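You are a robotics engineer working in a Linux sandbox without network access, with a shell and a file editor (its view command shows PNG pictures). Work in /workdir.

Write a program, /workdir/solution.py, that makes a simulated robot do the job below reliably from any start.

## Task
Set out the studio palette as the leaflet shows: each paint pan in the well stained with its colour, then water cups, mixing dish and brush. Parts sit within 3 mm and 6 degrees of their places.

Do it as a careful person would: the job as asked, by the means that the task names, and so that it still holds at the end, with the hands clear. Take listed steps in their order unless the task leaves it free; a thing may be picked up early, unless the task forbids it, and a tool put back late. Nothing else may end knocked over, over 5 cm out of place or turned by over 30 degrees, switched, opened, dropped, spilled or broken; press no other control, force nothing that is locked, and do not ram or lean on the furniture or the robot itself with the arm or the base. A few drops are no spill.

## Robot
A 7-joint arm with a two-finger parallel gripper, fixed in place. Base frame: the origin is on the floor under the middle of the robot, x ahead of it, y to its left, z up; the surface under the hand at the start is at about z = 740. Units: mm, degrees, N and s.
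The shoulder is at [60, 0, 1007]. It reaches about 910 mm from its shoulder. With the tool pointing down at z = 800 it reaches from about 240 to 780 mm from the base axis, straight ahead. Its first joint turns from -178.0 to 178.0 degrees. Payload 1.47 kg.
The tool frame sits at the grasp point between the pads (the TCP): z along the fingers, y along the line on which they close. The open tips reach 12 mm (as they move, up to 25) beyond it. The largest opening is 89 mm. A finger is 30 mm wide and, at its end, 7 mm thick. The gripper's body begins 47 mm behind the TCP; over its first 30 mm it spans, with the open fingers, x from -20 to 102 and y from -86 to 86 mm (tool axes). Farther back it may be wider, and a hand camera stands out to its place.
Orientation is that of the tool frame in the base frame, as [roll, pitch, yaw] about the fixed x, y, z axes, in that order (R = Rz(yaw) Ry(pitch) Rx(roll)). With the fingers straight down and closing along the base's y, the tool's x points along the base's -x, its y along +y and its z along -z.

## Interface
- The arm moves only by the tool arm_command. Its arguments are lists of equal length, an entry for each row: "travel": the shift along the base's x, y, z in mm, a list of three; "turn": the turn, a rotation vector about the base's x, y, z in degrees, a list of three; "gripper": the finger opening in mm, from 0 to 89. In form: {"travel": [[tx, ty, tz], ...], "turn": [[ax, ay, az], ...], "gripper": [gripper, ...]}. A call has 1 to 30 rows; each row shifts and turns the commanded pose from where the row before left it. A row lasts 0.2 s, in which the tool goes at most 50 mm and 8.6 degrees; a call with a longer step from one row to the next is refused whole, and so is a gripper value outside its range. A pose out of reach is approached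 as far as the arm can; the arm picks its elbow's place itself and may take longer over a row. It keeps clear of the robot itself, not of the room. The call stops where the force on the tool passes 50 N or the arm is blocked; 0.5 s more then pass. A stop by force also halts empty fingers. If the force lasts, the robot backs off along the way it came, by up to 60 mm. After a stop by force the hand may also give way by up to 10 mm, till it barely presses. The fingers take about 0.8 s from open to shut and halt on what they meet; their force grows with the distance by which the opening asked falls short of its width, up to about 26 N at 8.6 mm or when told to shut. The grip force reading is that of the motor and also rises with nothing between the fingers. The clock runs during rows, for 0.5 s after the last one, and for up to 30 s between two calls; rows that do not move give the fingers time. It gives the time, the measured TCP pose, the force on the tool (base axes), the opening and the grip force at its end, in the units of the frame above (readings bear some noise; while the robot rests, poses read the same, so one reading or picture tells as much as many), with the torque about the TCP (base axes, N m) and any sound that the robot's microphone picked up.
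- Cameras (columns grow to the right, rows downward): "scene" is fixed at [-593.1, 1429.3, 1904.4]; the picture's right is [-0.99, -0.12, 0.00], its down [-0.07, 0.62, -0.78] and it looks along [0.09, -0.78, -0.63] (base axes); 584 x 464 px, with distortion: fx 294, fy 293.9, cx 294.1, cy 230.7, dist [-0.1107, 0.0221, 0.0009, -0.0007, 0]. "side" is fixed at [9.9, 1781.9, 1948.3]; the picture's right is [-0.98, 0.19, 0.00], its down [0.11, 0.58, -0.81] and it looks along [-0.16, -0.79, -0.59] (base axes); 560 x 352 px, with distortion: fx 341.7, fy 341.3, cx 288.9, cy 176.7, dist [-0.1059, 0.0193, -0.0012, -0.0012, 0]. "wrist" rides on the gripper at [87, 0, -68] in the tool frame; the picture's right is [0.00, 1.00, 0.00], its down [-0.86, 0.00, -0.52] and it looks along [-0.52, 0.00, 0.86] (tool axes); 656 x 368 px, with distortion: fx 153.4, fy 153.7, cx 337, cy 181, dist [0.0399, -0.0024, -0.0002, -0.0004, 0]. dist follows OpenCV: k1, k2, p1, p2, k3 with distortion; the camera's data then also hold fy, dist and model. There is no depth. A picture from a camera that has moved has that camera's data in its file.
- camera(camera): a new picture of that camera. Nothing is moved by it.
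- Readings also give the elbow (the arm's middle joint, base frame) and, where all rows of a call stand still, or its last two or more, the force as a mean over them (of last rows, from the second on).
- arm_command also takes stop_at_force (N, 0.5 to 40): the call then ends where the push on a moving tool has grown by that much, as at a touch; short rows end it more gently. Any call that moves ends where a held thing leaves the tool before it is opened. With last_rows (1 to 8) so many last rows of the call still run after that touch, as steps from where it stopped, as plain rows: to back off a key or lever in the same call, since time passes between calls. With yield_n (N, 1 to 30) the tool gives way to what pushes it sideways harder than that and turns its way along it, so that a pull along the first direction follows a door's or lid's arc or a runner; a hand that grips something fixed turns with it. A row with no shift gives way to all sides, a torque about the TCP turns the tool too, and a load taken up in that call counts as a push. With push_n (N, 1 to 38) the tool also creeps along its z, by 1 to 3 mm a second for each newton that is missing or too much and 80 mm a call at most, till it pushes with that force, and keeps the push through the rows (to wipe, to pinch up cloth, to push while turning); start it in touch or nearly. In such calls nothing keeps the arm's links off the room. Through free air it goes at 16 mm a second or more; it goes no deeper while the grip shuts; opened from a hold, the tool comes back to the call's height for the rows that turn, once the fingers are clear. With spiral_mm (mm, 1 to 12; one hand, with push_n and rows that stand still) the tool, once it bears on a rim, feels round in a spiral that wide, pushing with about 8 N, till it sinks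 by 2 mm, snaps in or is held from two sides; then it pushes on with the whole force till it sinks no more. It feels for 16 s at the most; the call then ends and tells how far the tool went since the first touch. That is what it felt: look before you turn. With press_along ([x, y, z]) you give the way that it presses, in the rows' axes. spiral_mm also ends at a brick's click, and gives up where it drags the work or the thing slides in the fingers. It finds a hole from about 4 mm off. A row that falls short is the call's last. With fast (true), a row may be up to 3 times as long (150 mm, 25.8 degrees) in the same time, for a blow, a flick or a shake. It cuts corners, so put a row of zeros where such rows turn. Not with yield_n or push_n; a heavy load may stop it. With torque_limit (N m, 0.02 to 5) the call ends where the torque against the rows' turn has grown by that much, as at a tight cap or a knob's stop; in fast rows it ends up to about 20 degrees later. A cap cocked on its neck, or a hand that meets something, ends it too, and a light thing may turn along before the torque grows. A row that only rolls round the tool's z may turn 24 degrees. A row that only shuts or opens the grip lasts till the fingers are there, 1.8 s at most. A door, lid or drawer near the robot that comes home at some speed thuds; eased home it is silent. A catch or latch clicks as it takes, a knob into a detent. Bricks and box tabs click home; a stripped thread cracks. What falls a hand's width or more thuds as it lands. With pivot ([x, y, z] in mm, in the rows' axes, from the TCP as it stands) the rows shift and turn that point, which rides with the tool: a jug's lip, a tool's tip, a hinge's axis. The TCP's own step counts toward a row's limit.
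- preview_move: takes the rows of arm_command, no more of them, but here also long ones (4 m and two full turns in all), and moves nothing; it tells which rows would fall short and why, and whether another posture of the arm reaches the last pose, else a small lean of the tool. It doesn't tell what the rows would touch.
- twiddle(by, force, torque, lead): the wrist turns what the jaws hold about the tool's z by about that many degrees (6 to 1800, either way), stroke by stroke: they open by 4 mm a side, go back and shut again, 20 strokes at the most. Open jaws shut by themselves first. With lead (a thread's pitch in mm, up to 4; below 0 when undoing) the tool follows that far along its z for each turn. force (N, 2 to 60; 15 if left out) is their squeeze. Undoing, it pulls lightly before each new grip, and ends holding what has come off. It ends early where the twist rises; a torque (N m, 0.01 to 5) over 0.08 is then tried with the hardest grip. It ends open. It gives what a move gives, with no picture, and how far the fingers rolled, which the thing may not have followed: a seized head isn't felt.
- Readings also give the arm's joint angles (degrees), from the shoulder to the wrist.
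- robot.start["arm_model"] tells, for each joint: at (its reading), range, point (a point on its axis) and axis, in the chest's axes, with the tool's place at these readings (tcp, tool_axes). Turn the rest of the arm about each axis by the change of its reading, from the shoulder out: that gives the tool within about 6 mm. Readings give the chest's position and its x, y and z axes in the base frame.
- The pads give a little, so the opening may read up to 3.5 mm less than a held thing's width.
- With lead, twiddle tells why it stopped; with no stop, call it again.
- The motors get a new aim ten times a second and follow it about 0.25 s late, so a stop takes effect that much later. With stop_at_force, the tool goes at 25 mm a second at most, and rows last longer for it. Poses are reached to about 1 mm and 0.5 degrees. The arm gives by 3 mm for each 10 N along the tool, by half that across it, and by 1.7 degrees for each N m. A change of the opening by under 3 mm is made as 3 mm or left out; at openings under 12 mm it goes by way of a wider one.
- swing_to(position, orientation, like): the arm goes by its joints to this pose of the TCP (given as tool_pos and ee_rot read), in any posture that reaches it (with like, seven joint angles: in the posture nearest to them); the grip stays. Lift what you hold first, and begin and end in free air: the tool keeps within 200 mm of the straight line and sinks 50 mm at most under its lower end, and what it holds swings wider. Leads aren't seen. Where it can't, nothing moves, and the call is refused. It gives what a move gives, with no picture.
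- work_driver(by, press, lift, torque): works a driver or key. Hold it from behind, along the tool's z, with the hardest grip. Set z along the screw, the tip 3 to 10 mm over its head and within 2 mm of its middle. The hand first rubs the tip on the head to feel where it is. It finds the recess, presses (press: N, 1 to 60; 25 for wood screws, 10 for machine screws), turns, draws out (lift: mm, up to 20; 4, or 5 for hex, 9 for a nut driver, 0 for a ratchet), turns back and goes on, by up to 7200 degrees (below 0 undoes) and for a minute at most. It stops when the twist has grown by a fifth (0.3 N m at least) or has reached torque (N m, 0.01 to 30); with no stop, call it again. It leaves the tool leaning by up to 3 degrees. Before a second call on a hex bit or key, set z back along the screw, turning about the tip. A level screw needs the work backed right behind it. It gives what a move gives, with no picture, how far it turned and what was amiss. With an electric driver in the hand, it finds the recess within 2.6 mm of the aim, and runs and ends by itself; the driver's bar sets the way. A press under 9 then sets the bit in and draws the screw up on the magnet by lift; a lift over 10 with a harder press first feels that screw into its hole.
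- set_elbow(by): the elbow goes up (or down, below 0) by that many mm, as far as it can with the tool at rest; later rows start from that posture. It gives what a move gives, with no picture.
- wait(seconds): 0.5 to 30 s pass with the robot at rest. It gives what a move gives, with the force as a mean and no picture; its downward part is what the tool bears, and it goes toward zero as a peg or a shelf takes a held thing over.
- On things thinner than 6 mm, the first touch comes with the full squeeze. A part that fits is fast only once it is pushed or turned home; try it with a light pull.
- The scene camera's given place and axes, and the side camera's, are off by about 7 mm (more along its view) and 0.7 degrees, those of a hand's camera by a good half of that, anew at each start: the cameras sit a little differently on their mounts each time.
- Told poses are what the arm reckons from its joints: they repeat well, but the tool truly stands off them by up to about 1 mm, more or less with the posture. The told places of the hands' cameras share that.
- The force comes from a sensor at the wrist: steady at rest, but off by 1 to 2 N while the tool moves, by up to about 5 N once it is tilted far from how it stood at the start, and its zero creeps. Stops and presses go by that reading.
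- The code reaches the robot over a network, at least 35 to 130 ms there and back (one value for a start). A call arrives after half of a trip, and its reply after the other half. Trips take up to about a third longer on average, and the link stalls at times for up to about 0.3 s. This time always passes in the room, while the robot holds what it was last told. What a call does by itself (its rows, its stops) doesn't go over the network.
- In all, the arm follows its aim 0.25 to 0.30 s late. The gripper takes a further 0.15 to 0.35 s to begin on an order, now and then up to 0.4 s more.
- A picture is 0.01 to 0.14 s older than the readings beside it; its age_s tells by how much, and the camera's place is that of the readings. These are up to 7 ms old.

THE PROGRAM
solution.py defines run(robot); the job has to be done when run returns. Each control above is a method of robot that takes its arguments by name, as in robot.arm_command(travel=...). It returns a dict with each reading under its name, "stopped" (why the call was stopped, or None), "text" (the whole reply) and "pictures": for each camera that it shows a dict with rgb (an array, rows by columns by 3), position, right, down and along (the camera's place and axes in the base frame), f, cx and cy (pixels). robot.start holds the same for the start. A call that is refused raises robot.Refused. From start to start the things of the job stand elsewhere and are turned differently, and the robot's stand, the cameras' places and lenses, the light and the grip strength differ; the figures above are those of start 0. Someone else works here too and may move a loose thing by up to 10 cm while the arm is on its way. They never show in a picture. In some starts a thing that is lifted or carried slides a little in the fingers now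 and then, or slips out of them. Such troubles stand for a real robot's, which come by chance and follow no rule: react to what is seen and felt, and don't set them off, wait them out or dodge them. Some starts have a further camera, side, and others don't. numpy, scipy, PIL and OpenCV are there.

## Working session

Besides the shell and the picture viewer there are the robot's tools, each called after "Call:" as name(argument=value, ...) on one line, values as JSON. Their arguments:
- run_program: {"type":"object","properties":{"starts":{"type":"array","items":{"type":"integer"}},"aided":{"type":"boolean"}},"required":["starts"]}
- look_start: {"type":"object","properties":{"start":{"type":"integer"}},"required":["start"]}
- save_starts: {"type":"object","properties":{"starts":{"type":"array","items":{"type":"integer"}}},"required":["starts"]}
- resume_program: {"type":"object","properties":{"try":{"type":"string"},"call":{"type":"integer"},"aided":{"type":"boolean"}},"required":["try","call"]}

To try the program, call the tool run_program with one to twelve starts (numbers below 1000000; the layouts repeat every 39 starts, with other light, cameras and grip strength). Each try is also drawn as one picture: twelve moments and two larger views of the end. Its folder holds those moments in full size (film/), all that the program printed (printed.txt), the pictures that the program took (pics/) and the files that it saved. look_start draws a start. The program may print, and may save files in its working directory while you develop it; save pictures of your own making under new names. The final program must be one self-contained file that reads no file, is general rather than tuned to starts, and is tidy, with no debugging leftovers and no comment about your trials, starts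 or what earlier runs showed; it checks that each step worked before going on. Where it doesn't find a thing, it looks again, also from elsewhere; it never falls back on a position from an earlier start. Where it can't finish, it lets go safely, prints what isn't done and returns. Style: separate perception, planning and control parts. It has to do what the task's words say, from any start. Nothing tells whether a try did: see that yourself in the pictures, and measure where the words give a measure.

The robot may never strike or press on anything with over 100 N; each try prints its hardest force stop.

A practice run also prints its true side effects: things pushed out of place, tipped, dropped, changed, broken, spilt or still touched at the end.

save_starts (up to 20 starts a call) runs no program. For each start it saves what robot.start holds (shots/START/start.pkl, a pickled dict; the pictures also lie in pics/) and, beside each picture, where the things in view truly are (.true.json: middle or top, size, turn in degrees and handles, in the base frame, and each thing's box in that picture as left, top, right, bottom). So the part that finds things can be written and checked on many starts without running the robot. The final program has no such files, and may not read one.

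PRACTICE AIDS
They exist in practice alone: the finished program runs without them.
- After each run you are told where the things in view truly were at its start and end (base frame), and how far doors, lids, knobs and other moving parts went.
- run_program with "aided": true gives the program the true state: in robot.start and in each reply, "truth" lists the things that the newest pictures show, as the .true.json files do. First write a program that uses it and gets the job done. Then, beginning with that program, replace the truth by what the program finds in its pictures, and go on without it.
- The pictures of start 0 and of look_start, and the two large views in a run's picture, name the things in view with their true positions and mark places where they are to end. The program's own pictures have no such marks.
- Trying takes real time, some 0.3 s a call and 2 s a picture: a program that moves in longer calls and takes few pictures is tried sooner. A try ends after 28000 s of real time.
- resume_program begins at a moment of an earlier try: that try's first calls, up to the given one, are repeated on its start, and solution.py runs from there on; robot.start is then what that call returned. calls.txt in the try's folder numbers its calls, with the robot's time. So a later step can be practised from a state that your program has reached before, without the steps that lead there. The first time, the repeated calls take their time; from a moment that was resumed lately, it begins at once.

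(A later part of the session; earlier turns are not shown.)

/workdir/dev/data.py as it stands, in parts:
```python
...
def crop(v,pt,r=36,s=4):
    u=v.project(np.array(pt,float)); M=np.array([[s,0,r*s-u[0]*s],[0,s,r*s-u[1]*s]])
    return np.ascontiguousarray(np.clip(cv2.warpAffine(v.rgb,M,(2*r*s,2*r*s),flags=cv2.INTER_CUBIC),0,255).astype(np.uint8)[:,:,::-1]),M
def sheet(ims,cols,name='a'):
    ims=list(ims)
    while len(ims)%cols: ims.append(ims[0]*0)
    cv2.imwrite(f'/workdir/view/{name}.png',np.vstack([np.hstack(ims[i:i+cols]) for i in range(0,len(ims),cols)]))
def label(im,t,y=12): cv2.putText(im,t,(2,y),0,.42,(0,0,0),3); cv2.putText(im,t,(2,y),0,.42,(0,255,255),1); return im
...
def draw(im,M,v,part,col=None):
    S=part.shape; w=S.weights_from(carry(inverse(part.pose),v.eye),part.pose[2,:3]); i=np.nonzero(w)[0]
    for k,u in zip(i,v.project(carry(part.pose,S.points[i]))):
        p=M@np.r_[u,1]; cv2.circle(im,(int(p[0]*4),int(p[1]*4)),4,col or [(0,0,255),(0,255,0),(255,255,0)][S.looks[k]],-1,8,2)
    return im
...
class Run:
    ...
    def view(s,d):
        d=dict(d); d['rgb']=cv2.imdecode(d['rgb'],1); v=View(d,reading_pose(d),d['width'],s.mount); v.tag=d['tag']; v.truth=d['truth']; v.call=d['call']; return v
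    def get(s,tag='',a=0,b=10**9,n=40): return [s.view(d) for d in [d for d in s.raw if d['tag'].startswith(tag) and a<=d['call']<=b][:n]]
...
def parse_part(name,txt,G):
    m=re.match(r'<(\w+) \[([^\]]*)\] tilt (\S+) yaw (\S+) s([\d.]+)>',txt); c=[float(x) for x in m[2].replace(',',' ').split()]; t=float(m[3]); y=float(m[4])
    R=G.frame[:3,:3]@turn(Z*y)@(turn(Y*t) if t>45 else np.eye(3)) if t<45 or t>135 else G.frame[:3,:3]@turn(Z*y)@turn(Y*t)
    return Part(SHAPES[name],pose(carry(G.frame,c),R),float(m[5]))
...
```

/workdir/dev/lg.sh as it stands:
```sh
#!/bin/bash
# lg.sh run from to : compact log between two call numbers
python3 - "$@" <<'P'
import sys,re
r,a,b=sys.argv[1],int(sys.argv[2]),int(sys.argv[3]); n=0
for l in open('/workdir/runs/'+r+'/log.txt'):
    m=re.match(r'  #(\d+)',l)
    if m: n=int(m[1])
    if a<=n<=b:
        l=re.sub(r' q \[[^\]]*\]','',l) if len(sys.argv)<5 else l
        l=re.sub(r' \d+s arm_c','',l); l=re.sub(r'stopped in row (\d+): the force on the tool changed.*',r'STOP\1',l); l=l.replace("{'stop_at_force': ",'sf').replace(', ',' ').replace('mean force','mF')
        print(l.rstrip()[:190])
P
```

Call:
run_program(starts=[41,42,48,55,76,97,45,43])

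```text
start 41: the program ran to its end; ended at 1688 s after 1361 calls; force stops 0; side effects: none; picture: runs/020_start41/film.png
truly, at the start (base frame, mm): green paint pan middle [496.0, 194.0, 759.0], turned -24.0 degrees; teal paint pan middle [462.0, 156.0, 759.0], turned -140.0 degrees; blue paint pan middle [585.0, 141.0, 753.0], turned 144.0 degrees; black paint pan middle [216.0, 694.0, 759.0], turned 20.0 degrees; grey paint pan middle [484.0, 256.0, 759.0], turned -48.0 degrees; brown paint pan middle [110.0, 298.0, 753.0], turned 42.0 degrees; purple paint pan middle [280.0, 622.0, 759.0], turned 106.0 degrees; pink paint pan middle [42.0, 391.0, 756.0], turned 153.0 degrees; red paint pan middle [395.0, 238.0, 759.0], turned 77.0 degrees; orange paint pan middle [366.0, 161.0, 759.0], turned 79.0 degrees; gold paint pan middle [602.0, 199.0, 759.0], turned -1.0 degrees; yellow paint pan middle [44.0, 611.0, 759.0], turned -4.0 degrees; beige paint pan middle [66.0, 556.0, 759.0], turned -54.0 degrees; white paint pan middle [604.0, 362.0, 754.0], turned 30.0 degrees; mixing dish middle [145.0, 633.0, 766.0], turned -41.0 degrees; small water cup middle [641.0, 248.0, 768.0], turned 100.0 degrees
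truly, at the end (base frame, mm): green paint pan middle [281.0, 520.0, 765.0], turned -45.0 degrees; teal paint pan middle [312.0, 488.0, 765.0], turned 135.0 degrees; blue paint pan middle [345.0, 455.0, 765.0], turned -46.0 degrees; black paint pan middle [377.0, 421.0, 765.0], turned 135.0 degrees; grey paint pan middle [409.0, 389.0, 765.0], turned 134.0 degrees; brown paint pan middle [394.0, 333.0, 765.0], turned 44.0 degrees; purple paint pan middle [362.0, 300.0, 765.0], turned -136.0 degrees; pink paint pan middle [306.0, 288.0, 765.0], turned 134.0 degrees; red paint pan middle [273.0, 320.0, 765.0], turned 134.0 degrees; orange paint pan middle [242.0, 354.0, 765.0], turned 134.0 degrees; gold paint pan middle [209.0, 387.0, 765.0], turned -46.0 degrees; yellow paint pan middle [178.0, 419.0, 765.0], turned -45.0 degrees; beige paint pan middle [191.0, 475.0, 765.0], turned -135.0 degrees; white paint pan middle [225.0, 507.0, 765.0], turned 44.0 degrees; mixing dish middle [272.0, 425.0, 772.0], turned -45.0 degrees; small water cup middle [320.0, 341.0, 774.0], turned 83.0 degrees
The palette is set out.
2469s #1361 put_home:grey the arm was stopped on its way #101; put_home:brown the arm was stopped on its way #415; put_home:first cup the arm was stopped on its way #597; survey missing [] #792; jiggled 0.4 #811; put_home:second cup the arm was stopped on its way #835; take:second cup the fingers met something #886; survey missing [] #1106; put_home:mixing dish the arm was stopped on its way #1250; put_home:b

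start 42: the program ran to its end; ended at 2235 s after 1700 calls; force stops 0; side effects: none; picture: runs/020_start42/film.png
truly, at the start (base frame, mm): green paint pan middle [564.0, 233.0, 759.0], turned 66.0 degrees; teal paint pan middle [461.0, 126.0, 759.0], turned -52.0 degrees; blue paint pan middle [515.0, 103.0, 759.0], turned -76.0 degrees; black paint pan middle [156.0, 495.0, 759.0], turned -159.0 degrees; grey paint pan middle [590.0, 92.0, 754.0], turned -19.0 degrees; brown paint pan middle [108.0, 448.0, 759.0], turned 36.0 degrees; purple paint pan middle [262.0, 265.0, 759.0], turned -100.0 degrees; pink paint pan middle [67.0, 531.0, 759.0], turned 64.0 degrees; red paint pan middle [650.0, 358.0, 759.0], turned -163.0 degrees; orange paint pan middle [297.0, 185.0, 753.0], turned 44.0 degrees; gold paint pan middle [624.0, 166.0, 759.0], turned 10.0 degrees; yellow paint pan middle [91.0, 636.0, 759.0], turned -136.0 degrees; beige paint pan middle [136.0, 556.0, 759.0], turned -54.0 degrees; white paint pan middle [523.0, 276.0, 759.0], turned -36.0 degrees; mixing dish middle [180.0, 660.0, 766.0], turned 150.0 degrees; small water cup middle [708.0, 208.0, 763.0], turned -147.0 degrees
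truly, at the end (base frame, mm): green paint pan middle [350.0, 522.0, 765.0], turned -45.0 degrees; teal paint pan middle [382.0, 490.0, 765.0], turned 135.0 degrees; blue paint pan middle [415.0, 458.0, 765.0], turned 135.0 degrees; black paint pan middle [447.0, 425.0, 765.0], turned -45.0 degrees; grey paint pan middle [480.0, 393.0, 765.0], turned -45.0 degrees; brown paint pan middle [466.0, 336.0, 765.0], turned 45.0 degrees; purple paint pan middle [434.0, 304.0, 765.0], turned -135.0 degrees; pink paint pan middle [378.0, 291.0, 765.0], turned -45.0 degrees; red paint pan middle [346.0, 323.0, 765.0], turned 135.0 degrees; orange paint pan middle [314.0, 356.0, 765.0], turned -45.0 degrees; gold paint pan middle [281.0, 388.0, 765.0], turned -45.0 degrees; yellow paint pan middle [248.0, 420.0, 765.0], turned 135.0 degrees; white paint pan middle [294.0, 509.0, 765.0], turned 45.0 degrees; mixing dish middle [343.0, 428.0, 772.0], turned 135.0 degrees; small water cup middle [426.0, 378.0, 774.0], turned 3.0 degrees; small water cup middle [516.0, 369.0, 783.0], turned -106.0 degrees
s.n > BUDGET[0] or time.time() - s.t0 > BUDGET[1]: raise RuntimeError('dev budget')
                                                          ^^^^^^^^^^^^^^^^^^^^^^^^^^^^^^^^
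RuntimeError: dev budget

3169s #1701 put_home:grey the arm was stopped on its way #107; put_home:teal the arm was stopped on its way #254; put_home:purple the arm was stopped on its way #380; put_home:orange the arm was stopped on its way #543; put_home:first cup the arm was stopped on its way #656; survey missing [] #864; survey missing ['second cup'] #1150; survey missing ['second cup'] #1269; bring_home:second cup it was not found

start 48: the program ran to its end; ended at 1234 s after 967 calls; force stops 0; side effects: none; picture: runs/020_start48/film.png
truly, at the start (base frame, mm): green paint pan middle [621.0, 81.0, 759.0], turned -149.0 degrees; teal paint pan middle [567.0, 31.0, 759.0], turned 120.0 degrees; blue paint pan middle [612.0, 205.0, 759.0], turned 53.0 degrees; black paint pan middle [340.0, 566.0, 759.0], turned 16.0 degrees; grey paint pan middle [500.0, 70.0, 759.0], turned -76.0 degrees; brown paint pan middle [215.0, 246.0, 759.0], turned 155.0 degrees; purple paint pan middle [146.0, 407.0, 759.0], turned 160.0 degrees; pink paint pan middle [-7.0, 500.0, 756.0], turned 20.0 degrees; red paint pan middle [333.0, 80.0, 753.0], turned 36.0 degrees; orange paint pan middle [255.0, 200.0, 759.0], turned 113.0 degrees; gold paint pan middle [541.0, 145.0, 759.0], turned 114.0 degrees; yellow paint pan middle [88.0, 550.0, 759.0], turned -40.0 degrees; beige paint pan middle [161.0, 499.0, 759.0], turned 122.0 degrees; white paint pan middle [751.0, 220.0, 748.0], turned -130.0 degrees; mixing dish middle [216.0, 562.0, 766.0], turned -41.0 degrees; small water cup middle [552.0, 232.0, 768.0], turned -138.0 degrees
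truly, at the end (base frame, mm): green paint pan middle [350.0, 452.0, 765.0], turned 135.0 degrees; teal paint pan middle [382.0, 419.0, 765.0], turned 135.0 degrees; blue paint pan middle [415.0, 386.0, 765.0], turned 135.0 degrees; black paint pan middle [448.0, 354.0, 765.0], turned 135.0 degrees; grey paint pan middle [481.0, 322.0, 765.0], turned -45.0 degrees; brown paint pan middle [466.0, 265.0, 765.0], turned -135.0 degrees; purple paint pan middle [434.0, 233.0, 765.0], turned -135.0 degrees; pink paint pan middle [379.0, 220.0, 765.0], turned 135.0 degrees; red paint pan middle [346.0, 252.0, 765.0], turned 135.0 degrees; orange paint pan middle [313.0, 285.0, 765.0], turned 135.0 degrees; gold paint pan middle [281.0, 318.0, 765.0], turned 135.0 degrees; yellow paint pan middle [248.0, 350.0, 765.0], turned -45.0 degrees; beige paint pan middle [261.0, 405.0, 765.0], turned 45.0 degrees; white paint pan middle [294.0, 438.0, 765.0], turned -134.0 degrees; mixing dish middle [343.0, 356.0, 772.0], turned -45.0 degrees; small water cup middle [425.0, 308.0, 774.0], turned -49.0 degrees
The palette is set out.
1839s #967 put_home:brown the arm was stopped on its way #300; take:yellow the part is not in the fingers #352; put_home:yellow the arm was stopped on its way #387; put_home:orange the arm was stopped on its way #466; put_home:red the arm was stopped on its way #568; put_home:pink the arm was stopped on its way #628; put_home:second cup the arm was stopped on its way #770; put_home:mixing dish the arm was st

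start 55: the program ran to its end; ended at 1238 s after 953 calls; force stops 0; side effects: none; picture: runs/020_start55/film.png
truly, at the start (base frame, mm): green paint pan middle [690.0, 148.0, 759.0], turned 93.0 degrees; teal paint pan middle [525.0, 141.0, 759.0], turned -89.0 degrees; blue paint pan middle [608.0, 79.0, 759.0], turned -135.0 degrees; black paint pan middle [188.0, 488.0, 759.0], turned 110.0 degrees; grey paint pan middle [540.0, 47.0, 759.0], turned -46.0 degrees; brown paint pan middle [154.0, 383.0, 759.0], turned 17.0 degrees; purple paint pan middle [320.0, 201.0, 759.0], turned -6.0 degrees; pink paint pan middle [17.0, 525.0, 755.0], turned 45.0 degrees; red paint pan middle [614.0, 387.0, 759.0], turned -166.0 degrees; orange paint pan middle [592.0, 299.0, 759.0], turned 50.0 degrees; gold paint pan middle [605.0, 223.0, 759.0], turned 91.0 degrees; yellow paint pan middle [126.0, 661.0, 753.0], turned 137.0 degrees; beige paint pan middle [149.0, 552.0, 759.0], turned 58.0 degrees; white paint pan middle [670.0, 260.0, 759.0], turned -30.0 degrees; mixing dish middle [251.0, 598.0, 766.0], turned -41.0 degrees; small water cup middle [694.0, 376.0, 759.0], turned 133.0 degrees
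truly, at the end (base frame, mm): green paint pan middle [386.0, 487.0, 765.0], turned -45.0 degrees; teal paint pan middle [418.0, 455.0, 765.0], turned 135.0 degrees; blue paint pan middle [450.0, 423.0, 765.0], turned -46.0 degrees; black paint pan middle [483.0, 390.0, 765.0], turned 135.0 degrees; grey paint pan middle [516.0, 357.0, 765.0], turned 135.0 degrees; brown paint pan middle [502.0, 301.0, 765.0], turned 45.0 degrees; purple paint pan middle [469.0, 269.0, 765.0], turned 45.0 degrees; pink paint pan middle [414.0, 255.0, 765.0], turned -45.0 degrees; red paint pan middle [381.0, 288.0, 765.0], turned 135.0 degrees; orange paint pan middle [349.0, 320.0, 765.0], turned 135.0 degrees; gold paint pan middle [316.0, 353.0, 765.0], turned 135.0 degrees; yellow paint pan middle [284.0, 385.0, 765.0], turned -45.0 degrees; beige paint pan middle [298.0, 441.0, 765.0], turned -135.0 degrees; white paint pan middle [330.0, 473.0, 765.0], turned 45.0 degrees; mixing dish middle [379.0, 393.0, 772.0], turned -45.0 degrees; small water cup middle [462.0, 344.0, 774.0], turned 72.0 degrees
The palette is set out.
1867s #953 put_home:black the arm was stopped on its way #127; put_home:first cup the arm was stopped on its way #486; survey missing [] #666; put_home:second cup the arm was stopped on its way #758; put_home:mixing dish the arm was stopped on its way #821; put_home:brush the arm was stopped on its way #899

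start 76: the program ran to its end; ended at 1254 s after 971 calls; force stops 0; side effects: none; picture: runs/020_start76/film.png
truly, at the start (base frame, mm): green paint pan middle [619.0, 171.0, 759.0], turned 131.0 degrees; teal paint pan middle [777.0, 187.0, 759.0], turned -164.0 degrees; blue paint pan middle [682.0, 221.0, 759.0], turned -68.0 degrees; black paint pan middle [196.0, 414.0, 759.0], turned -89.0 degrees; grey paint pan middle [748.0, 127.0, 759.0], turned 40.0 degrees; brown paint pan middle [284.0, 316.0, 759.0], turned -149.0 degrees; purple paint pan middle [261.0, 672.0, 759.0], turned 71.0 degrees; pink paint pan middle [92.0, 527.0, 756.0], turned -159.0 degrees; red paint pan middle [658.0, 390.0, 759.0], turned 23.0 degrees; orange paint pan middle [510.0, 49.0, 753.0], turned 48.0 degrees; gold paint pan middle [558.0, 114.0, 759.0], turned -101.0 degrees; yellow paint pan middle [152.0, 612.0, 748.0], turned 22.0 degrees; beige paint pan middle [199.0, 643.0, 754.0], turned 171.0 degrees; white paint pan middle [368.0, 223.0, 759.0], turned 21.0 degrees; mixing dish middle [322.0, 598.0, 766.0], turned -41.0 degrees; small water cup middle [742.0, 362.0, 763.0], turned 83.0 degrees
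truly, at the end (base frame, mm): green paint pan middle [456.0, 487.0, 765.0], turned -44.0 degrees; teal paint pan middle [488.0, 455.0, 765.0], turned 135.0 degrees; blue paint pan middle [521.0, 422.0, 765.0], turned -45.0 degrees; black paint pan middle [554.0, 390.0, 765.0], turned -45.0 degrees; grey paint pan middle [587.0, 357.0, 765.0], turned 135.0 degrees; brown paint pan middle [573.0, 301.0, 765.0], turned -135.0 degrees; purple paint pan middle [540.0, 269.0, 765.0], turned 45.0 degrees; pink paint pan middle [484.0, 255.0, 765.0], turned 135.0 degrees; red paint pan middle [452.0, 288.0, 765.0], turned -45.0 degrees; orange paint pan middle [420.0, 320.0, 765.0], turned 135.0 degrees; gold paint pan middle [387.0, 353.0, 765.0], turned -45.0 degrees; yellow paint pan middle [355.0, 386.0, 765.0], turned -44.0 degrees; beige paint pan middle [368.0, 442.0, 765.0], turned -135.0 degrees; white paint pan middle [401.0, 474.0, 765.0], turned 45.0 degrees; mixing dish middle [449.0, 392.0, 772.0], turned -45.0 degrees; small water cup middle [499.0, 309.0, 774.0], turned 70.0 degrees
The palette is set out.
1897s #971 put_home:black the arm was stopped on its way #126; put_home:green the arm was stopped on its way #246; put_home:brown the arm was stopped on its way #396; set_down:yellow the arm was stopped on its way #456; put_home:orange the arm was stopped on its way #557; put_home:first cup the arm was stopped on its way #678; pick:second cup the part has moved #761; set_down:second cup the arm was stopped o

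start 97: the program ran to its end; ended at 2032 s after 1602 calls; force stops 0; side effects: none; picture: runs/020_start97/film.png
truly, at the start (base frame, mm): green paint pan middle [437.0, -356.0, 748.0], turned 98.0 degrees; teal paint pan middle [385.0, -267.0, 759.0], turned -179.0 degrees; blue paint pan middle [499.0, -218.0, 759.0], turned 88.0 degrees; black paint pan middle [609.0, 174.0, 759.0], turned 65.0 degrees; grey paint pan middle [328.0, -355.0, 754.0], turned 169.0 degrees; brown paint pan middle [306.0, 294.0, 759.0], turned -117.0 degrees; purple paint pan middle [588.0, 273.0, 759.0], turned -171.0 degrees; pink paint pan middle [316.0, 410.0, 755.0], turned 63.0 degrees; red paint pan middle [270.0, -167.0, 759.0], turned -164.0 degrees; orange paint pan middle [289.0, -230.0, 759.0], turned 10.0 degrees; gold paint pan middle [489.0, -287.0, 759.0], turned -69.0 degrees; yellow paint pan middle [438.0, 411.0, 755.0], turned 180.0 degrees; beige paint pan middle [376.0, 340.0, 759.0], turned 116.0 degrees; white paint pan middle [323.0, -171.0, 759.0], turned 4.0 degrees; mixing dish middle [500.0, 295.0, 766.0], turned -86.0 degrees; small water cup middle [658.0, -311.0, 759.0], turned 88.0 degrees
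truly, at the end (base frame, mm): green paint pan middle [517.0, 122.0, 765.0], turned 90.0 degrees; teal paint pan middle [517.0, 76.0, 765.0], turned 90.0 degrees; blue paint pan middle [517.0, 30.0, 765.0], turned -90.0 degrees; black paint pan middle [517.0, -16.0, 765.0], turned 90.0 degrees; grey paint pan middle [517.0, -62.0, 765.0], turned -90.0 degrees; brown paint pan middle [468.0, -92.0, 765.0], turned 180.0 degrees; purple paint pan middle [422.0, -92.0, 765.0], turned -180.0 degrees; pink paint pan middle [373.0, -62.0, 765.0], turned -90.0 degrees; red paint pan middle [373.0, -16.0, 765.0], turned -89.0 degrees; orange paint pan middle [373.0, 30.0, 765.0], turned 90.0 degrees; gold paint pan middle [373.0, 77.0, 765.0], turned -90.0 degrees; yellow paint pan middle [373.0, 122.0, 765.0], turned 90.0 degrees; beige paint pan middle [422.0, 152.0, 765.0], turned -1.0 degrees; white paint pan middle [468.0, 152.0, 765.0], turned 0.0 degrees; mixing dish middle [445.0, 60.0, 772.0], turned -90.0 degrees; small water cup middle [422.0, -34.0, 774.0], turned 117.0 degrees
Not set out: brush.
2984s #1602 survey missing ['second cup'] #137; survey missing ['second cup'] #255; take:blue the fingers met something #314; take:blue the fingers met something #326; take:blue the fingers met something #338; take:blue the fingers met something #350; take:blue the fingers met something #362; take:blue the fingers met something #374; take:blue the fingers met something #386; put_home:blue the arm was stopped

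start 45: the program ran to its end; ended at 2056 s after 1675 calls; force stops 0; side effects: none; picture: runs/020_start45/film.png
truly, at the start (base frame, mm): green paint pan middle [627.0, 117.0, 748.0], turned 128.0 degrees; teal paint pan middle [666.0, 163.0, 754.0], turned 74.0 degrees; blue paint pan middle [569.0, 100.0, 759.0], turned -97.0 degrees; black paint pan middle [146.0, 406.0, 753.0], turned -7.0 degrees; grey paint pan middle [592.0, 237.0, 759.0], turned 153.0 degrees; brown paint pan middle [16.0, 539.0, 753.0], turned 42.0 degrees; purple paint pan middle [354.0, 682.0, 759.0], turned -113.0 degrees; pink paint pan middle [304.0, 751.0, 759.0], turned -113.0 degrees; red paint pan middle [537.0, 286.0, 759.0], turned -83.0 degrees; orange paint pan middle [437.0, 219.0, 759.0], turned 153.0 degrees; gold paint pan middle [675.0, 299.0, 759.0], turned 36.0 degrees; yellow paint pan middle [116.0, 653.0, 759.0], turned 179.0 degrees; beige paint pan middle [172.0, 592.0, 759.0], turned -54.0 degrees; white paint pan middle [634.0, 439.0, 759.0], turned 124.0 degrees; mixing dish middle [251.0, 668.0, 766.0], turned -41.0 degrees; small water cup middle [361.0, 240.0, 768.0], turned -90.0 degrees
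truly, at the end (base frame, mm): green paint pan middle [386.0, 558.0, 765.0], turned 135.0 degrees; teal paint pan middle [418.0, 525.0, 765.0], turned 135.0 degrees; blue paint pan middle [451.0, 493.0, 765.0], turned -46.0 degrees; black paint pan middle [483.0, 460.0, 765.0], turned -45.0 degrees; grey paint pan middle [516.0, 428.0, 765.0], turned -45.0 degrees; brown paint pan middle [503.0, 372.0, 765.0], turned -135.0 degrees; purple paint pan middle [469.0, 340.0, 765.0], turned -135.0 degrees; pink paint pan middle [414.0, 326.0, 765.0], turned 135.0 degrees; red paint pan middle [382.0, 359.0, 765.0], turned -46.0 degrees; orange paint pan middle [349.0, 391.0, 765.0], turned -45.0 degrees; gold paint pan middle [316.0, 424.0, 765.0], turned 135.0 degrees; yellow paint pan middle [284.0, 456.0, 765.0], turned 135.0 degrees; beige paint pan middle [297.0, 512.0, 765.0], turned -135.0 degrees; white paint pan middle [330.0, 544.0, 765.0], turned -135.0 degrees; mixing dish middle [379.0, 463.0, 772.0], turned -45.0 degrees; small water cup middle [462.0, 414.0, 774.0], turned -15.0 degrees
Not set out: second cup.
2978s #1675 put_home:black the arm was stopped on its way #160; put_home:teal the arm was stopped on its way #240; set_down:purple the arm was stopped on its way #401; put_home:yellow the arm was stopped on its way #502; put_home:second cup the arm was stopped on its way #722; set_down:second cup something lies on that spot #725; set_down:second cup something lies on that spot #728; set_down:second cup someth

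start 43: the program ran to its end; ended at 1189 s after 967 calls; force stops 0; side effects: none; picture: runs/020_start43/film.png
truly, at the start (base frame, mm): green paint pan middle [383.0, -359.0, 754.0], turned -41.0 degrees; teal paint pan middle [478.0, -338.0, 759.0], turned 69.0 degrees; blue paint pan middle [435.0, -267.0, 759.0], turned 133.0 degrees; black paint pan middle [240.0, 201.0, 753.0], turned -14.0 degrees; grey paint pan middle [324.0, -253.0, 759.0], turned -177.0 degrees; brown paint pan middle [294.0, 268.0, 759.0], turned -177.0 degrees; purple paint pan middle [596.0, 196.0, 759.0], turned 107.0 degrees; pink paint pan middle [603.0, 304.0, 759.0], turned 63.0 degrees; red paint pan middle [571.0, -308.0, 759.0], turned 127.0 degrees; orange paint pan middle [281.0, -28.0, 759.0], turned -164.0 degrees; gold paint pan middle [498.0, -238.0, 759.0], turned -1.0 degrees; yellow paint pan middle [457.0, 421.0, 748.0], turned -91.0 degrees; beige paint pan middle [390.0, 297.0, 759.0], turned -99.0 degrees; white paint pan middle [394.0, -165.0, 759.0], turned 44.0 degrees; mixing dish middle [500.0, 295.0, 766.0], turned -86.0 degrees; small water cup middle [657.0, -150.0, 759.0], turned 86.0 degrees
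truly, at the end (base frame, mm): green paint pan middle [517.0, 122.0, 765.0], turned -90.0 degrees; teal paint pan middle [517.0, 75.0, 765.0], turned 90.0 degrees; blue paint pan middle [516.0, 29.0, 765.0], turned -90.0 degrees; black paint pan middle [516.0, -17.0, 765.0], turned 89.0 degrees; grey paint pan middle [516.0, -62.0, 765.0], turned -90.0 degrees; brown paint pan middle [467.0, -92.0, 765.0], turned 180.0 degrees; purple paint pan middle [422.0, -92.0, 765.0], turned 180.0 degrees; pink paint pan middle [373.0, -63.0, 765.0], turned 90.0 degrees; red paint pan middle [373.0, -16.0, 765.0], turned 90.0 degrees; orange paint pan middle [373.0, 29.0, 765.0], turned -90.0 degrees; gold paint pan middle [373.0, 76.0, 765.0], turned 90.0 degrees; yellow paint pan middle [373.0, 122.0, 765.0], turned 90.0 degrees; beige paint pan middle [422.0, 151.0, 765.0], turned 180.0 degrees; white paint pan middle [468.0, 151.0, 765.0], turned 0.0 degrees; mixing dish middle [445.0, 60.0, 772.0], turned -90.0 degrees; small water cup middle [421.0, -34.0, 774.0], turned 173.0 degrees
Not set out: brush.
1779s #967 put_home:grey the arm was stopped on its way #104; set_down:black the arm was stopped on its way #192; set_down:orange the arm was stopped on its way #488; jiggled -0.4 #603; set_down:second cup the arm was stopped on its way #658; put_home:mixing dish the arm was stopped on its way #759; put_home:mixing dish the part is not in the fingers #778; put_home:brush the arm was stopped on its way #815;
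```

```bash
cd /workdir/dev; for s in 97 43 45 42; do grep EVENTS ../runs/020_start$s/log.txt | sed 's/the arm was stopped on its way/drop/g; s/the fingers met something/met/g; s/something lies on that spot/spot/g' | cut -c1-1100; done; ./lg.sh 020_start97 300 318 | grep -v "off \|lay_palette\|^=\|shot" | cut -c1-150;  ./lg.sh 020_start97 386 402 | grep  "pick\|take" | cut -c1-150
```

```text
EVENTS survey missing ['second cup'] #137; survey missing ['second cup'] #255; take:blue met #314; take:blue met #326; take:blue met #338; take:blue met #350; take:blue met #362; take:blue met #374; take:blue met #386; put_home:blue drop #403; staged green #499; put_home:green drop #516; short 2.6 green #544; put_home:beige drop #587; put_home:brown drop #666; put_home:yellow drop #726; put_home:pink drop #852; staged pink #892; staged first cup #975; put_home:first cup drop #992; survey missing [] #1205; staged first cup #1254; set_down:second cup drop #1302; put_home:mixing dish drop #1371; put_home:brush drop #1444; bring_home:brush there is no way to grip it #1468; bring_home:brush there is no way to grip it #1474; bring_home:brush there is no way to grip it #1480; bring_home:brush there is no way to grip it #1492; bring_home:brush there is no way to grip it #1498; bring_home:brush there is no way to grip it #1504; bring_home:brush there is no way to grip it #1510; bring_home:brush there is no way to grip it #1516; bring_home:brush there is no way to grip it #1522; bring_home:bru
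EVENTS put_home:grey drop #104; staged black #172; set_down:black drop #192; staged black #226; staged black #248; set_down:orange drop #488; jiggled -0.4 #603; staged second cup #630; set_down:second cup drop #658; staged second cup #702; put_home:mixing dish drop #759; put_home:mixing dish the part is not in the fingers #778; put_home:brush drop #815; bring_home:brush there is no way to grip it #845; bring_home:brush there is no way to grip it #851; bring_home:brush there is no way to grip it #857; bring_home:brush there is no way to grip it #863; bring_home:brush there is no way to grip it #869; bring_home:brush there is no way to grip it #875; bring_home:brush there is no way to grip it #881; bring_home:brush there is no way to grip it #887; bring_home:brush there is no way to grip it #893; bring_home:brush there is no way to grip it #911; bring_home:brush there is no way to grip it #917; bring_home:brush there is no way to grip it #923; bring_home:brush there is no way to grip it #929; bring_home:brush there is no way to grip it #935; bring_home:brush there is no way to grip it 
EVENTS staged black #143; put_home:black drop #160; put_home:teal drop #240; staged teal #277; staged white #340; set_down:purple drop #401; staged brown #463; put_home:yellow drop #502; staged pink #627; staged second cup #705; put_home:second cup drop #722; set_down:second cup spot #725; set_down:second cup spot #728; set_down:second cup spot #731; survey missing [] #932; survey missing ['second cup'] #1204; bring_home:second cup it was not found #1204; survey missing ['second cup'] #1342; survey missing [] #1396; bring_home:second cup it was not found #1532; put_home:mixing dish drop #1549; put_home:brush drop #1621
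EVENTS put_home:grey drop #107; staged grey #147; staged grey #169; put_home:teal drop #254; put_home:purple drop #380; staged orange #499; staged orange #526; put_home:orange drop #543; put_home:first cup drop #656; survey missing [] #864; survey missing ['second cup'] #1150; survey missing ['second cup'] #1269; bring_home:second cup it was not found #1269; survey missing ['second cup'] #1416; survey missing ['second cup'] #1543; bring_home:second cup it was not found #1543; put_home:mixing dish drop #1560; put_home:brush drop #1632
  #300 3  [516.6 -17.0 803.1] [179.9 -0.1 89.7] F [-0.6 0.0 0.1] w 46.8 0.1
  #301 1  [516.3 -16.8 824.6] [179.9 -0.1 89.7] F [-0.4 -0.2 0.0] w 46.8 0.1
<<< put_home None
<<<< palette_nearby [[444.4 29.6 764.0] 0.94] [ 0.69 -0.05 -0.25 -0.02 -0.19  0.  ]
<<<< sits_right True black [<pan [46.2 72.3 1.0] tilt 0 yaw -1 s0.39>] [0.3 0.  0.6]
<<< is_home True
<< bring_home True
< set_out None
> set_out [blue] #302 866s
>> bring_home [blue] #302 866s
<<< clear_the_way False
>>> seek [blue <pan [248.2 54.5 -5.0] tilt 0 yaw 178 s0.53>] #302 866s
>>>> look_closely [blue <pan [248.2 54.5 -5.0] tilt 0 yaw 178 s0.53>] #302 866s
  #304 9  [487.5 -222.6 814.1] [179.9 -0.1 23.6] F [-0.6 -0.2 -0.4] w 88.8 0.0
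  #307 14  [495.6 -206.2 814.3] [-179.8 0.0 -76.3] F [-0.3 0.0 -0.1] w 88.8 0.0
<<<<< confirmed <pan [247.0 54.5 -5.0] tilt 0 yaw 177 s0.46> best <pan [247.0 54.5 -5.0] tilt 0 yaw 177 s0.46>
<<<< look_closely [<pan [247.0 54.5 -5.0] tilt 0 yaw 177 s0.46> [V V]]
<<< seek [<pan [247.0 54.5 -5.0] tilt 0 yaw 177 s0.46> [V V]]
<<< is_home False
>>> pick [blue <pan [247.0 54.5 -5.0] tilt 0 yaw 177 s0.46> [V V]] #308 875s
  #310 5  [497.7 -217.5 818.1] [179.9 0.0 -92.7] F [-0.1 0.0 0.1] w 47.2 0.0
>>>> take [<pan [246.8 54.9 -5.0] tilt 0 yaw 177 s0.51> [0.0 0.0 25.6] 38.00] #311 878s
  #312 1  [498.3 -216.5 812.6] [179.9 0.0 -92.7] F [-0.5 0.0 -0.3] w 47.2 0.0
  #313 8 sf4} [499.2 -217.4 790.9] [179.8 0.0 -92.8] F [-0.4 -0.4 0.7] w 47.2 0.3 STOP7
  #314 1  [498.8 -216.8 819.5] [179.9 -0.1 -92.7] F [-0.3 -0.3 0.4] w 47.2 0.0
!!!! take TROUBLE the fingers met something
!!! pick TROUBLE the fingers met something
!! bring_home TROUBLE the fingers met something
>> free_the_hand [blue] #314 882s
<< free_the_hand None
>> bring_home [blue] #314 882s
<<< clear_the_way False
>>> seek [blue <pan [247.0 54.5 -5.0] tilt 0 yaw 177 s0.46>] #314 882s
>>>> look_closely [blue <pan [247.0 54.5 -5.0] tilt 0 yaw 177 s0.46>] #314 882s
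  #316 3  [495.1 -205.2 814.9] [179.8 0.0 -76.6] F [-0.7 -0.4 0.1] w 88.8 0.1
!!!! take TROUBLE the fingers met something
!!! pick TROUBLE the fingers met something
>>> pick [blue <pan [247.2 54.7 -5.0] tilt 0 yaw 178 s0.51> [V V]] #392 990s
  #395 shot 117 pick:blue
>>>> take [<pan [246.9 54.8 -5.0] tilt 0 yaw 178 s0.54> [0.0 0.0 25.6] 38.00] #395 995s
<<<< take None [0.8 0.0 25.6]
<<< pick <plan 1.1 w38+9 tz[0.0 0.0 -1.0] home>
```

```bash
cd /workdir/dev; export OMP_NUM_THREADS=1; ./lg.sh 020_start97 305 402 | grep  "sf4\|>>>> take" | cut -c1-150; grep "find_palette \[V" ../runs/020_start97/log.txt ../runs/019_start58/log.txt; cat > v6.py <<'E'
from data import *
R=Run('020_start97'); G=R.G; ims=[]
p=parse_part('blue','<pan [246.8, 54.9, -5.0] tilt 0 yaw 177 s0.51>',G)
for v in R.get('',304,312)+R.get('',394,396):
    im,M=crop(v,p.centre,50,4); ims.append(draw(label(im,'%d'%v.call),M,v,p))
sheet(ims,4)
E
python3 v6.py
```

```text
>>>> take [<pan [246.8 54.9 -5.0] tilt 0 yaw 177 s0.51> [0.0 0.0 25.6] 38.00] #311 878s
  #313 8 sf4} [499.2 -217.4 790.9] [179.8 0.0 -92.8] F [-0.4 -0.4 0.7] w 47.2 0.3 STOP7
>>>> take [<pan [246.8 54.9 -5.0] tilt 0 yaw 178 s0.51> [0.0 0.0 25.6] 38.00] #323 893s
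  #325 8 sf4} [498.6 -216.9 791.2] [180.0 0.2 -92.3] F [-0.6 0.3 1.3] w 47.2 0.4 STOP8
>>>> take [<pan [246.9 54.9 -5.0] tilt 0 yaw 178 s0.52> [0.0 0.0 25.6] 38.00] #335 911s
  #337 8 sf4} [498.1 -217.0 790.9] [179.7 0.2 -92.5] F [-0.4 0.3 0.8] w 47.2 0.1 STOP8
>>>> take [<pan [246.7 55.0 -5.0] tilt 0 yaw 178 s0.49> [0.0 0.0 25.6] 38.00] #347 929s
  #349 8 sf4} [498.9 -217.0 791.1] [179.9 0.0 -92.4] F [-0.3 -0.4 0.5] w 46.8 0.0 STOP8
>>>> take [<pan [246.8 54.9 -5.0] tilt 0 yaw 178 s0.50> [0.0 0.0 25.6] 38.00] #359 946s
  #361 8 sf4} [499.3 -216.8 790.9] [-180.0 0.1 -92.5] F [-0.2 0.3 1.9] w 47.2 0.1 STOP8
>>>> take [<pan [246.7 54.9 -5.0] tilt 0 yaw 178 s0.50> [0.0 0.0 25.6] 38.00] #371 963s
  #373 8 sf4} [498.5 -216.0 791.3] [-179.9 0.1 -92.4] F [-0.3 0.0 0.9] w 46.8 0.1 STOP8
>>>> take [<pan [246.7 55.0 -5.0] tilt 0 yaw 178 s0.51> [0.0 0.0 25.6] 38.00] #383 980s
  #385 8 sf4} [499.2 -216.6 790.9] [-180.0 0.1 -92.2] F [-0.6 -0.4 0.0] w 46.4 0.2 STOP8
>>>> take [<pan [246.9 54.8 -5.0] tilt 0 yaw 178 s0.54> [0.0 0.0 25.6] 38.00] #395 995s
  #397 8 sf4} [498.3 -216.1 784.9] [-179.9 0.1 -92.7] F [-0.7 -0.3 0.0] w 47.2 0.0
../runs/020_start97/log.txt:< find_palette [V V V V V V V V] (None, array([444.5,  30.3, 764.3]), array([-5.63, -1.  ,  0.03, -0.24, -0.13,  0.19]))
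../runs/019_start58/log.txt:< find_palette [V V V V V V V V] (None, array([444.3,  30.5, 763.6]), array([-2.18, -3.65, -0.35, -0.09,  0.49,  0.32]))
```

View /workdir/view/a.png

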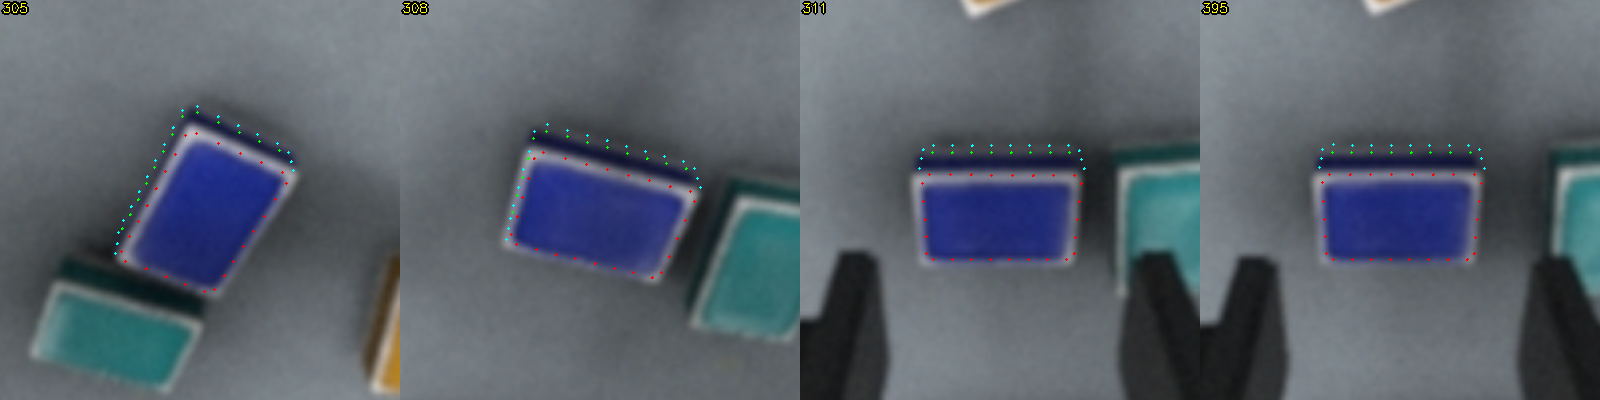

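```bash
cd /workdir/dev; ./lg.sh 020_start45 716 740 | grep -v "off \|lay_palette\|^=\|shot" | cut -c1-170; ./lg.sh 020_start45 740 1204 | grep "confirmed\|survey\|^=.*cup" | sed 's/confirmed .* best/best/' | cut -c1-110 | head -24
```

```text
  #716 8 sf4} [524.8 166.3 785.8] [-179.8 0.1 13.7] F [0.8 -0.1 -0.1] w 46.2 0.0
  #717 1  [524.9 166.3 785.9] [-179.8 0.1 13.7] F [0.8 0.0 0.0] w 37.7 28.2 mF: [0.75 -0.06 -0.01]
  #718 3  [524.9 165.8 806.0] [-179.8 0.1 13.8] F [0.6 0.0 -0.6] w 37.7 27.5
<<<< take None [0.1 0.0 18.3]
<<< pick <plan 2.0 w38+9 tz[0.0 0.0 -1.0] home>
>>> put_home [second cup <plan 2.0 w38+9 tz[0.0 0.0 -1.0] home>] #718 1407s
  #720 6  [455.6 317.4 837.1] [179.9 0.0 46.6] F [0.7 -0.1 -0.1] w 37.7 27.7
  #721 3  [427.4 379.0 806.7] [-180.0 -0.1 60.0] F [0.3 0.2 -0.1] w 47.6 0.0
  #722 1  [427.6 378.9 807.1] [-180.0 -0.1 59.9] F [0.4 0.0 0.1] w 34.0 27.7 mF: [0.41 -0.02 0.13]
FORCED DROP second cup [ 64. -24.  44.]
!!! put_home TROUBLE the arm was stopped on its way
!! bring_home TROUBLE the arm was stopped on its way
>> free_the_hand [second cup] #722 1416s
>>> set_down [second cup [498.3 215.0 785.8]] #722 1416s
  #724 7  [498.7 214.9 815.9] [179.8 0.1 26.0] F [0.5 0.0 -0.3] w 34.0 27.1
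  #725 13 sf3} [498.3 214.9 800.8] [179.8 0.0 26.0] F [0.9 -0.3 1.0] w 34.0 27.8 STOP5
!!! set_down TROUBLE something lies on that spot
>>> set_down [second cup [499.7 215.7 787.1]] #725 1422s
  #727 3  [499.6 215.5 817.3] [180.0 4.8 26.1] F [0.7 0.2 0.5] w 34.0 27.6
  #728 13 sf3} [500.0 215.4 800.9] [-180.0 4.9 26.0] F [0.6 -0.2 0.8] w 34.0 27.1 STOP5
!!! set_down TROUBLE something lies on that spot
>>> set_down [second cup [496.9 214.3 787.1]] #728 1428s
  #730 4  [496.0 214.5 817.2] [-180.0 -5.0 26.1] F [0.7 0.1 -0.2] w 34.0 27.5
  #731 13 sf3} [496.4 214.1 800.4] [-180.0 -4.9 26.1] F [0.4 -0.1 0.6] w 34.0 27.3 STOP6
!!! set_down TROUBLE something lies on that spot
  #732 30 sf3} [496.8 214.3 800.4] [-180.0 -5.0 26.1] F [0.6 0.1 0.6] w 34.0 27.5 STOP2
  #733 1  [496.7 214.3 800.4] [-180.0 -5.0 26.1] F [0.7 0.0 0.0] w 47.3 0.1 mF: [0.63 0.12 0.19]
  #734 3  [496.7 214.2 812.2] [-180.0 -5.0 26.1] F [0.7 -0.2 -0.2] w 47.3 0.1
  #735 1  [496.4 214.6 834.8] [-180.0 -5.0 26.0] F [0.8 0.2 -0.2] w 47.3 0.1
<< free_the_hand None
>> bring_home [second cup] #735 1438s
<<< clear_the_way False
>>> seek [second cup <cup [230.0 -90.1 4.0] tilt 0 yaw -4 s0.00>] #735 1438s
>>>> look_closely [second cup <cup [230.0 -90.1 4.0] tilt 0 yaw -4 s0.00>] #735 1438s
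  #737 7  [490.0 218.6 828.2] [179.9 0.0 -24.2] F [0.7 -0.1 0.0] w 88.7 0.1
  #740 14  [497.1 205.6 828.3] [180.0 0.1 76.0] F [0.6 0.2 -0.3] w 88.7 0.1
<<<<< best <cup [228.6 -92.7 4.0] tilt 0 yaw -4 s0.04>
<<<<< best <cup [234.4 -79.1 6.0] tilt 90 yaw -107 s0.27>
<<<<< best <cup [234.0 -79.3 6.0] tilt 90 yaw 72 s0.27>
<<<<< best <cup [234.4 -79.6 6.0] tilt 90 yaw -107 s0.31>
<<<<< best <cup [110.3 -65.1 35.1] tilt 27 yaw 48 s0.12>
<<<<< best <cup [97.0 -70.6 24.8] tilt 112 yaw -15 s0.28>
<<<<< best <cup [147.4 -30.0 26.1] tilt 62 yaw 173 s0.09>
<<<<< best <cup [131.2 -19.1 28.7] tilt 97 yaw 206 s0.20>
<<<<< best <cup [234.6 -78.9 6.0] tilt 90 yaw 73 s0.28>
<<<<< best <cup [234.7 -79.7 5.8] tilt 90 yaw -108 s0.33>
<<<<< best <cup [108.7 -65.7 42.0] tilt 47 yaw 53 s0.16>
<<<<< best <cup [96.7 -68.5 26.4] tilt 109 yaw 1 s0.26>
<<<<< best <cup [131.1 5.3 29.2] tilt 97 yaw -100 s0.21>
<<<<< best <cup [130.5 19.6 30.5] tilt 89 yaw -4 s0.21>
>>> survey [] #877 1622s
  #881 shot 214 survey:second cup
  #884 shot 215 survey:second cup
  #887 shot 216 survey:second cup
  #890 shot 217 survey:second cup
  #893 shot 218 survey:second cup
  #896 shot 219 survey:second cup
  #899 shot 220 survey:second cup
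  #902 shot 221 survey:second cup
  #905 shot 222 survey:second cup
```

```bash
cd /workdir/dev; export OMP_NUM_THREADS=1; cat > v7.py <<'E'
from data import *
ims=[]
for n in ('42','45','97','43'):
    R=Run('020_start'+n); ds=[d for d in R.raw if d['tag'].startswith('doubtful')][-4:]; 
    for d in (ds[1],ds[2]) if n!='42' else (ds[2],ds[3]):
        ims.append(label(np.ascontiguousarray(R.view(d).rgb[:,:,::-1]),n))
sheet(ims,2)
E
python3 v7.py
```

```text
(no output)
```

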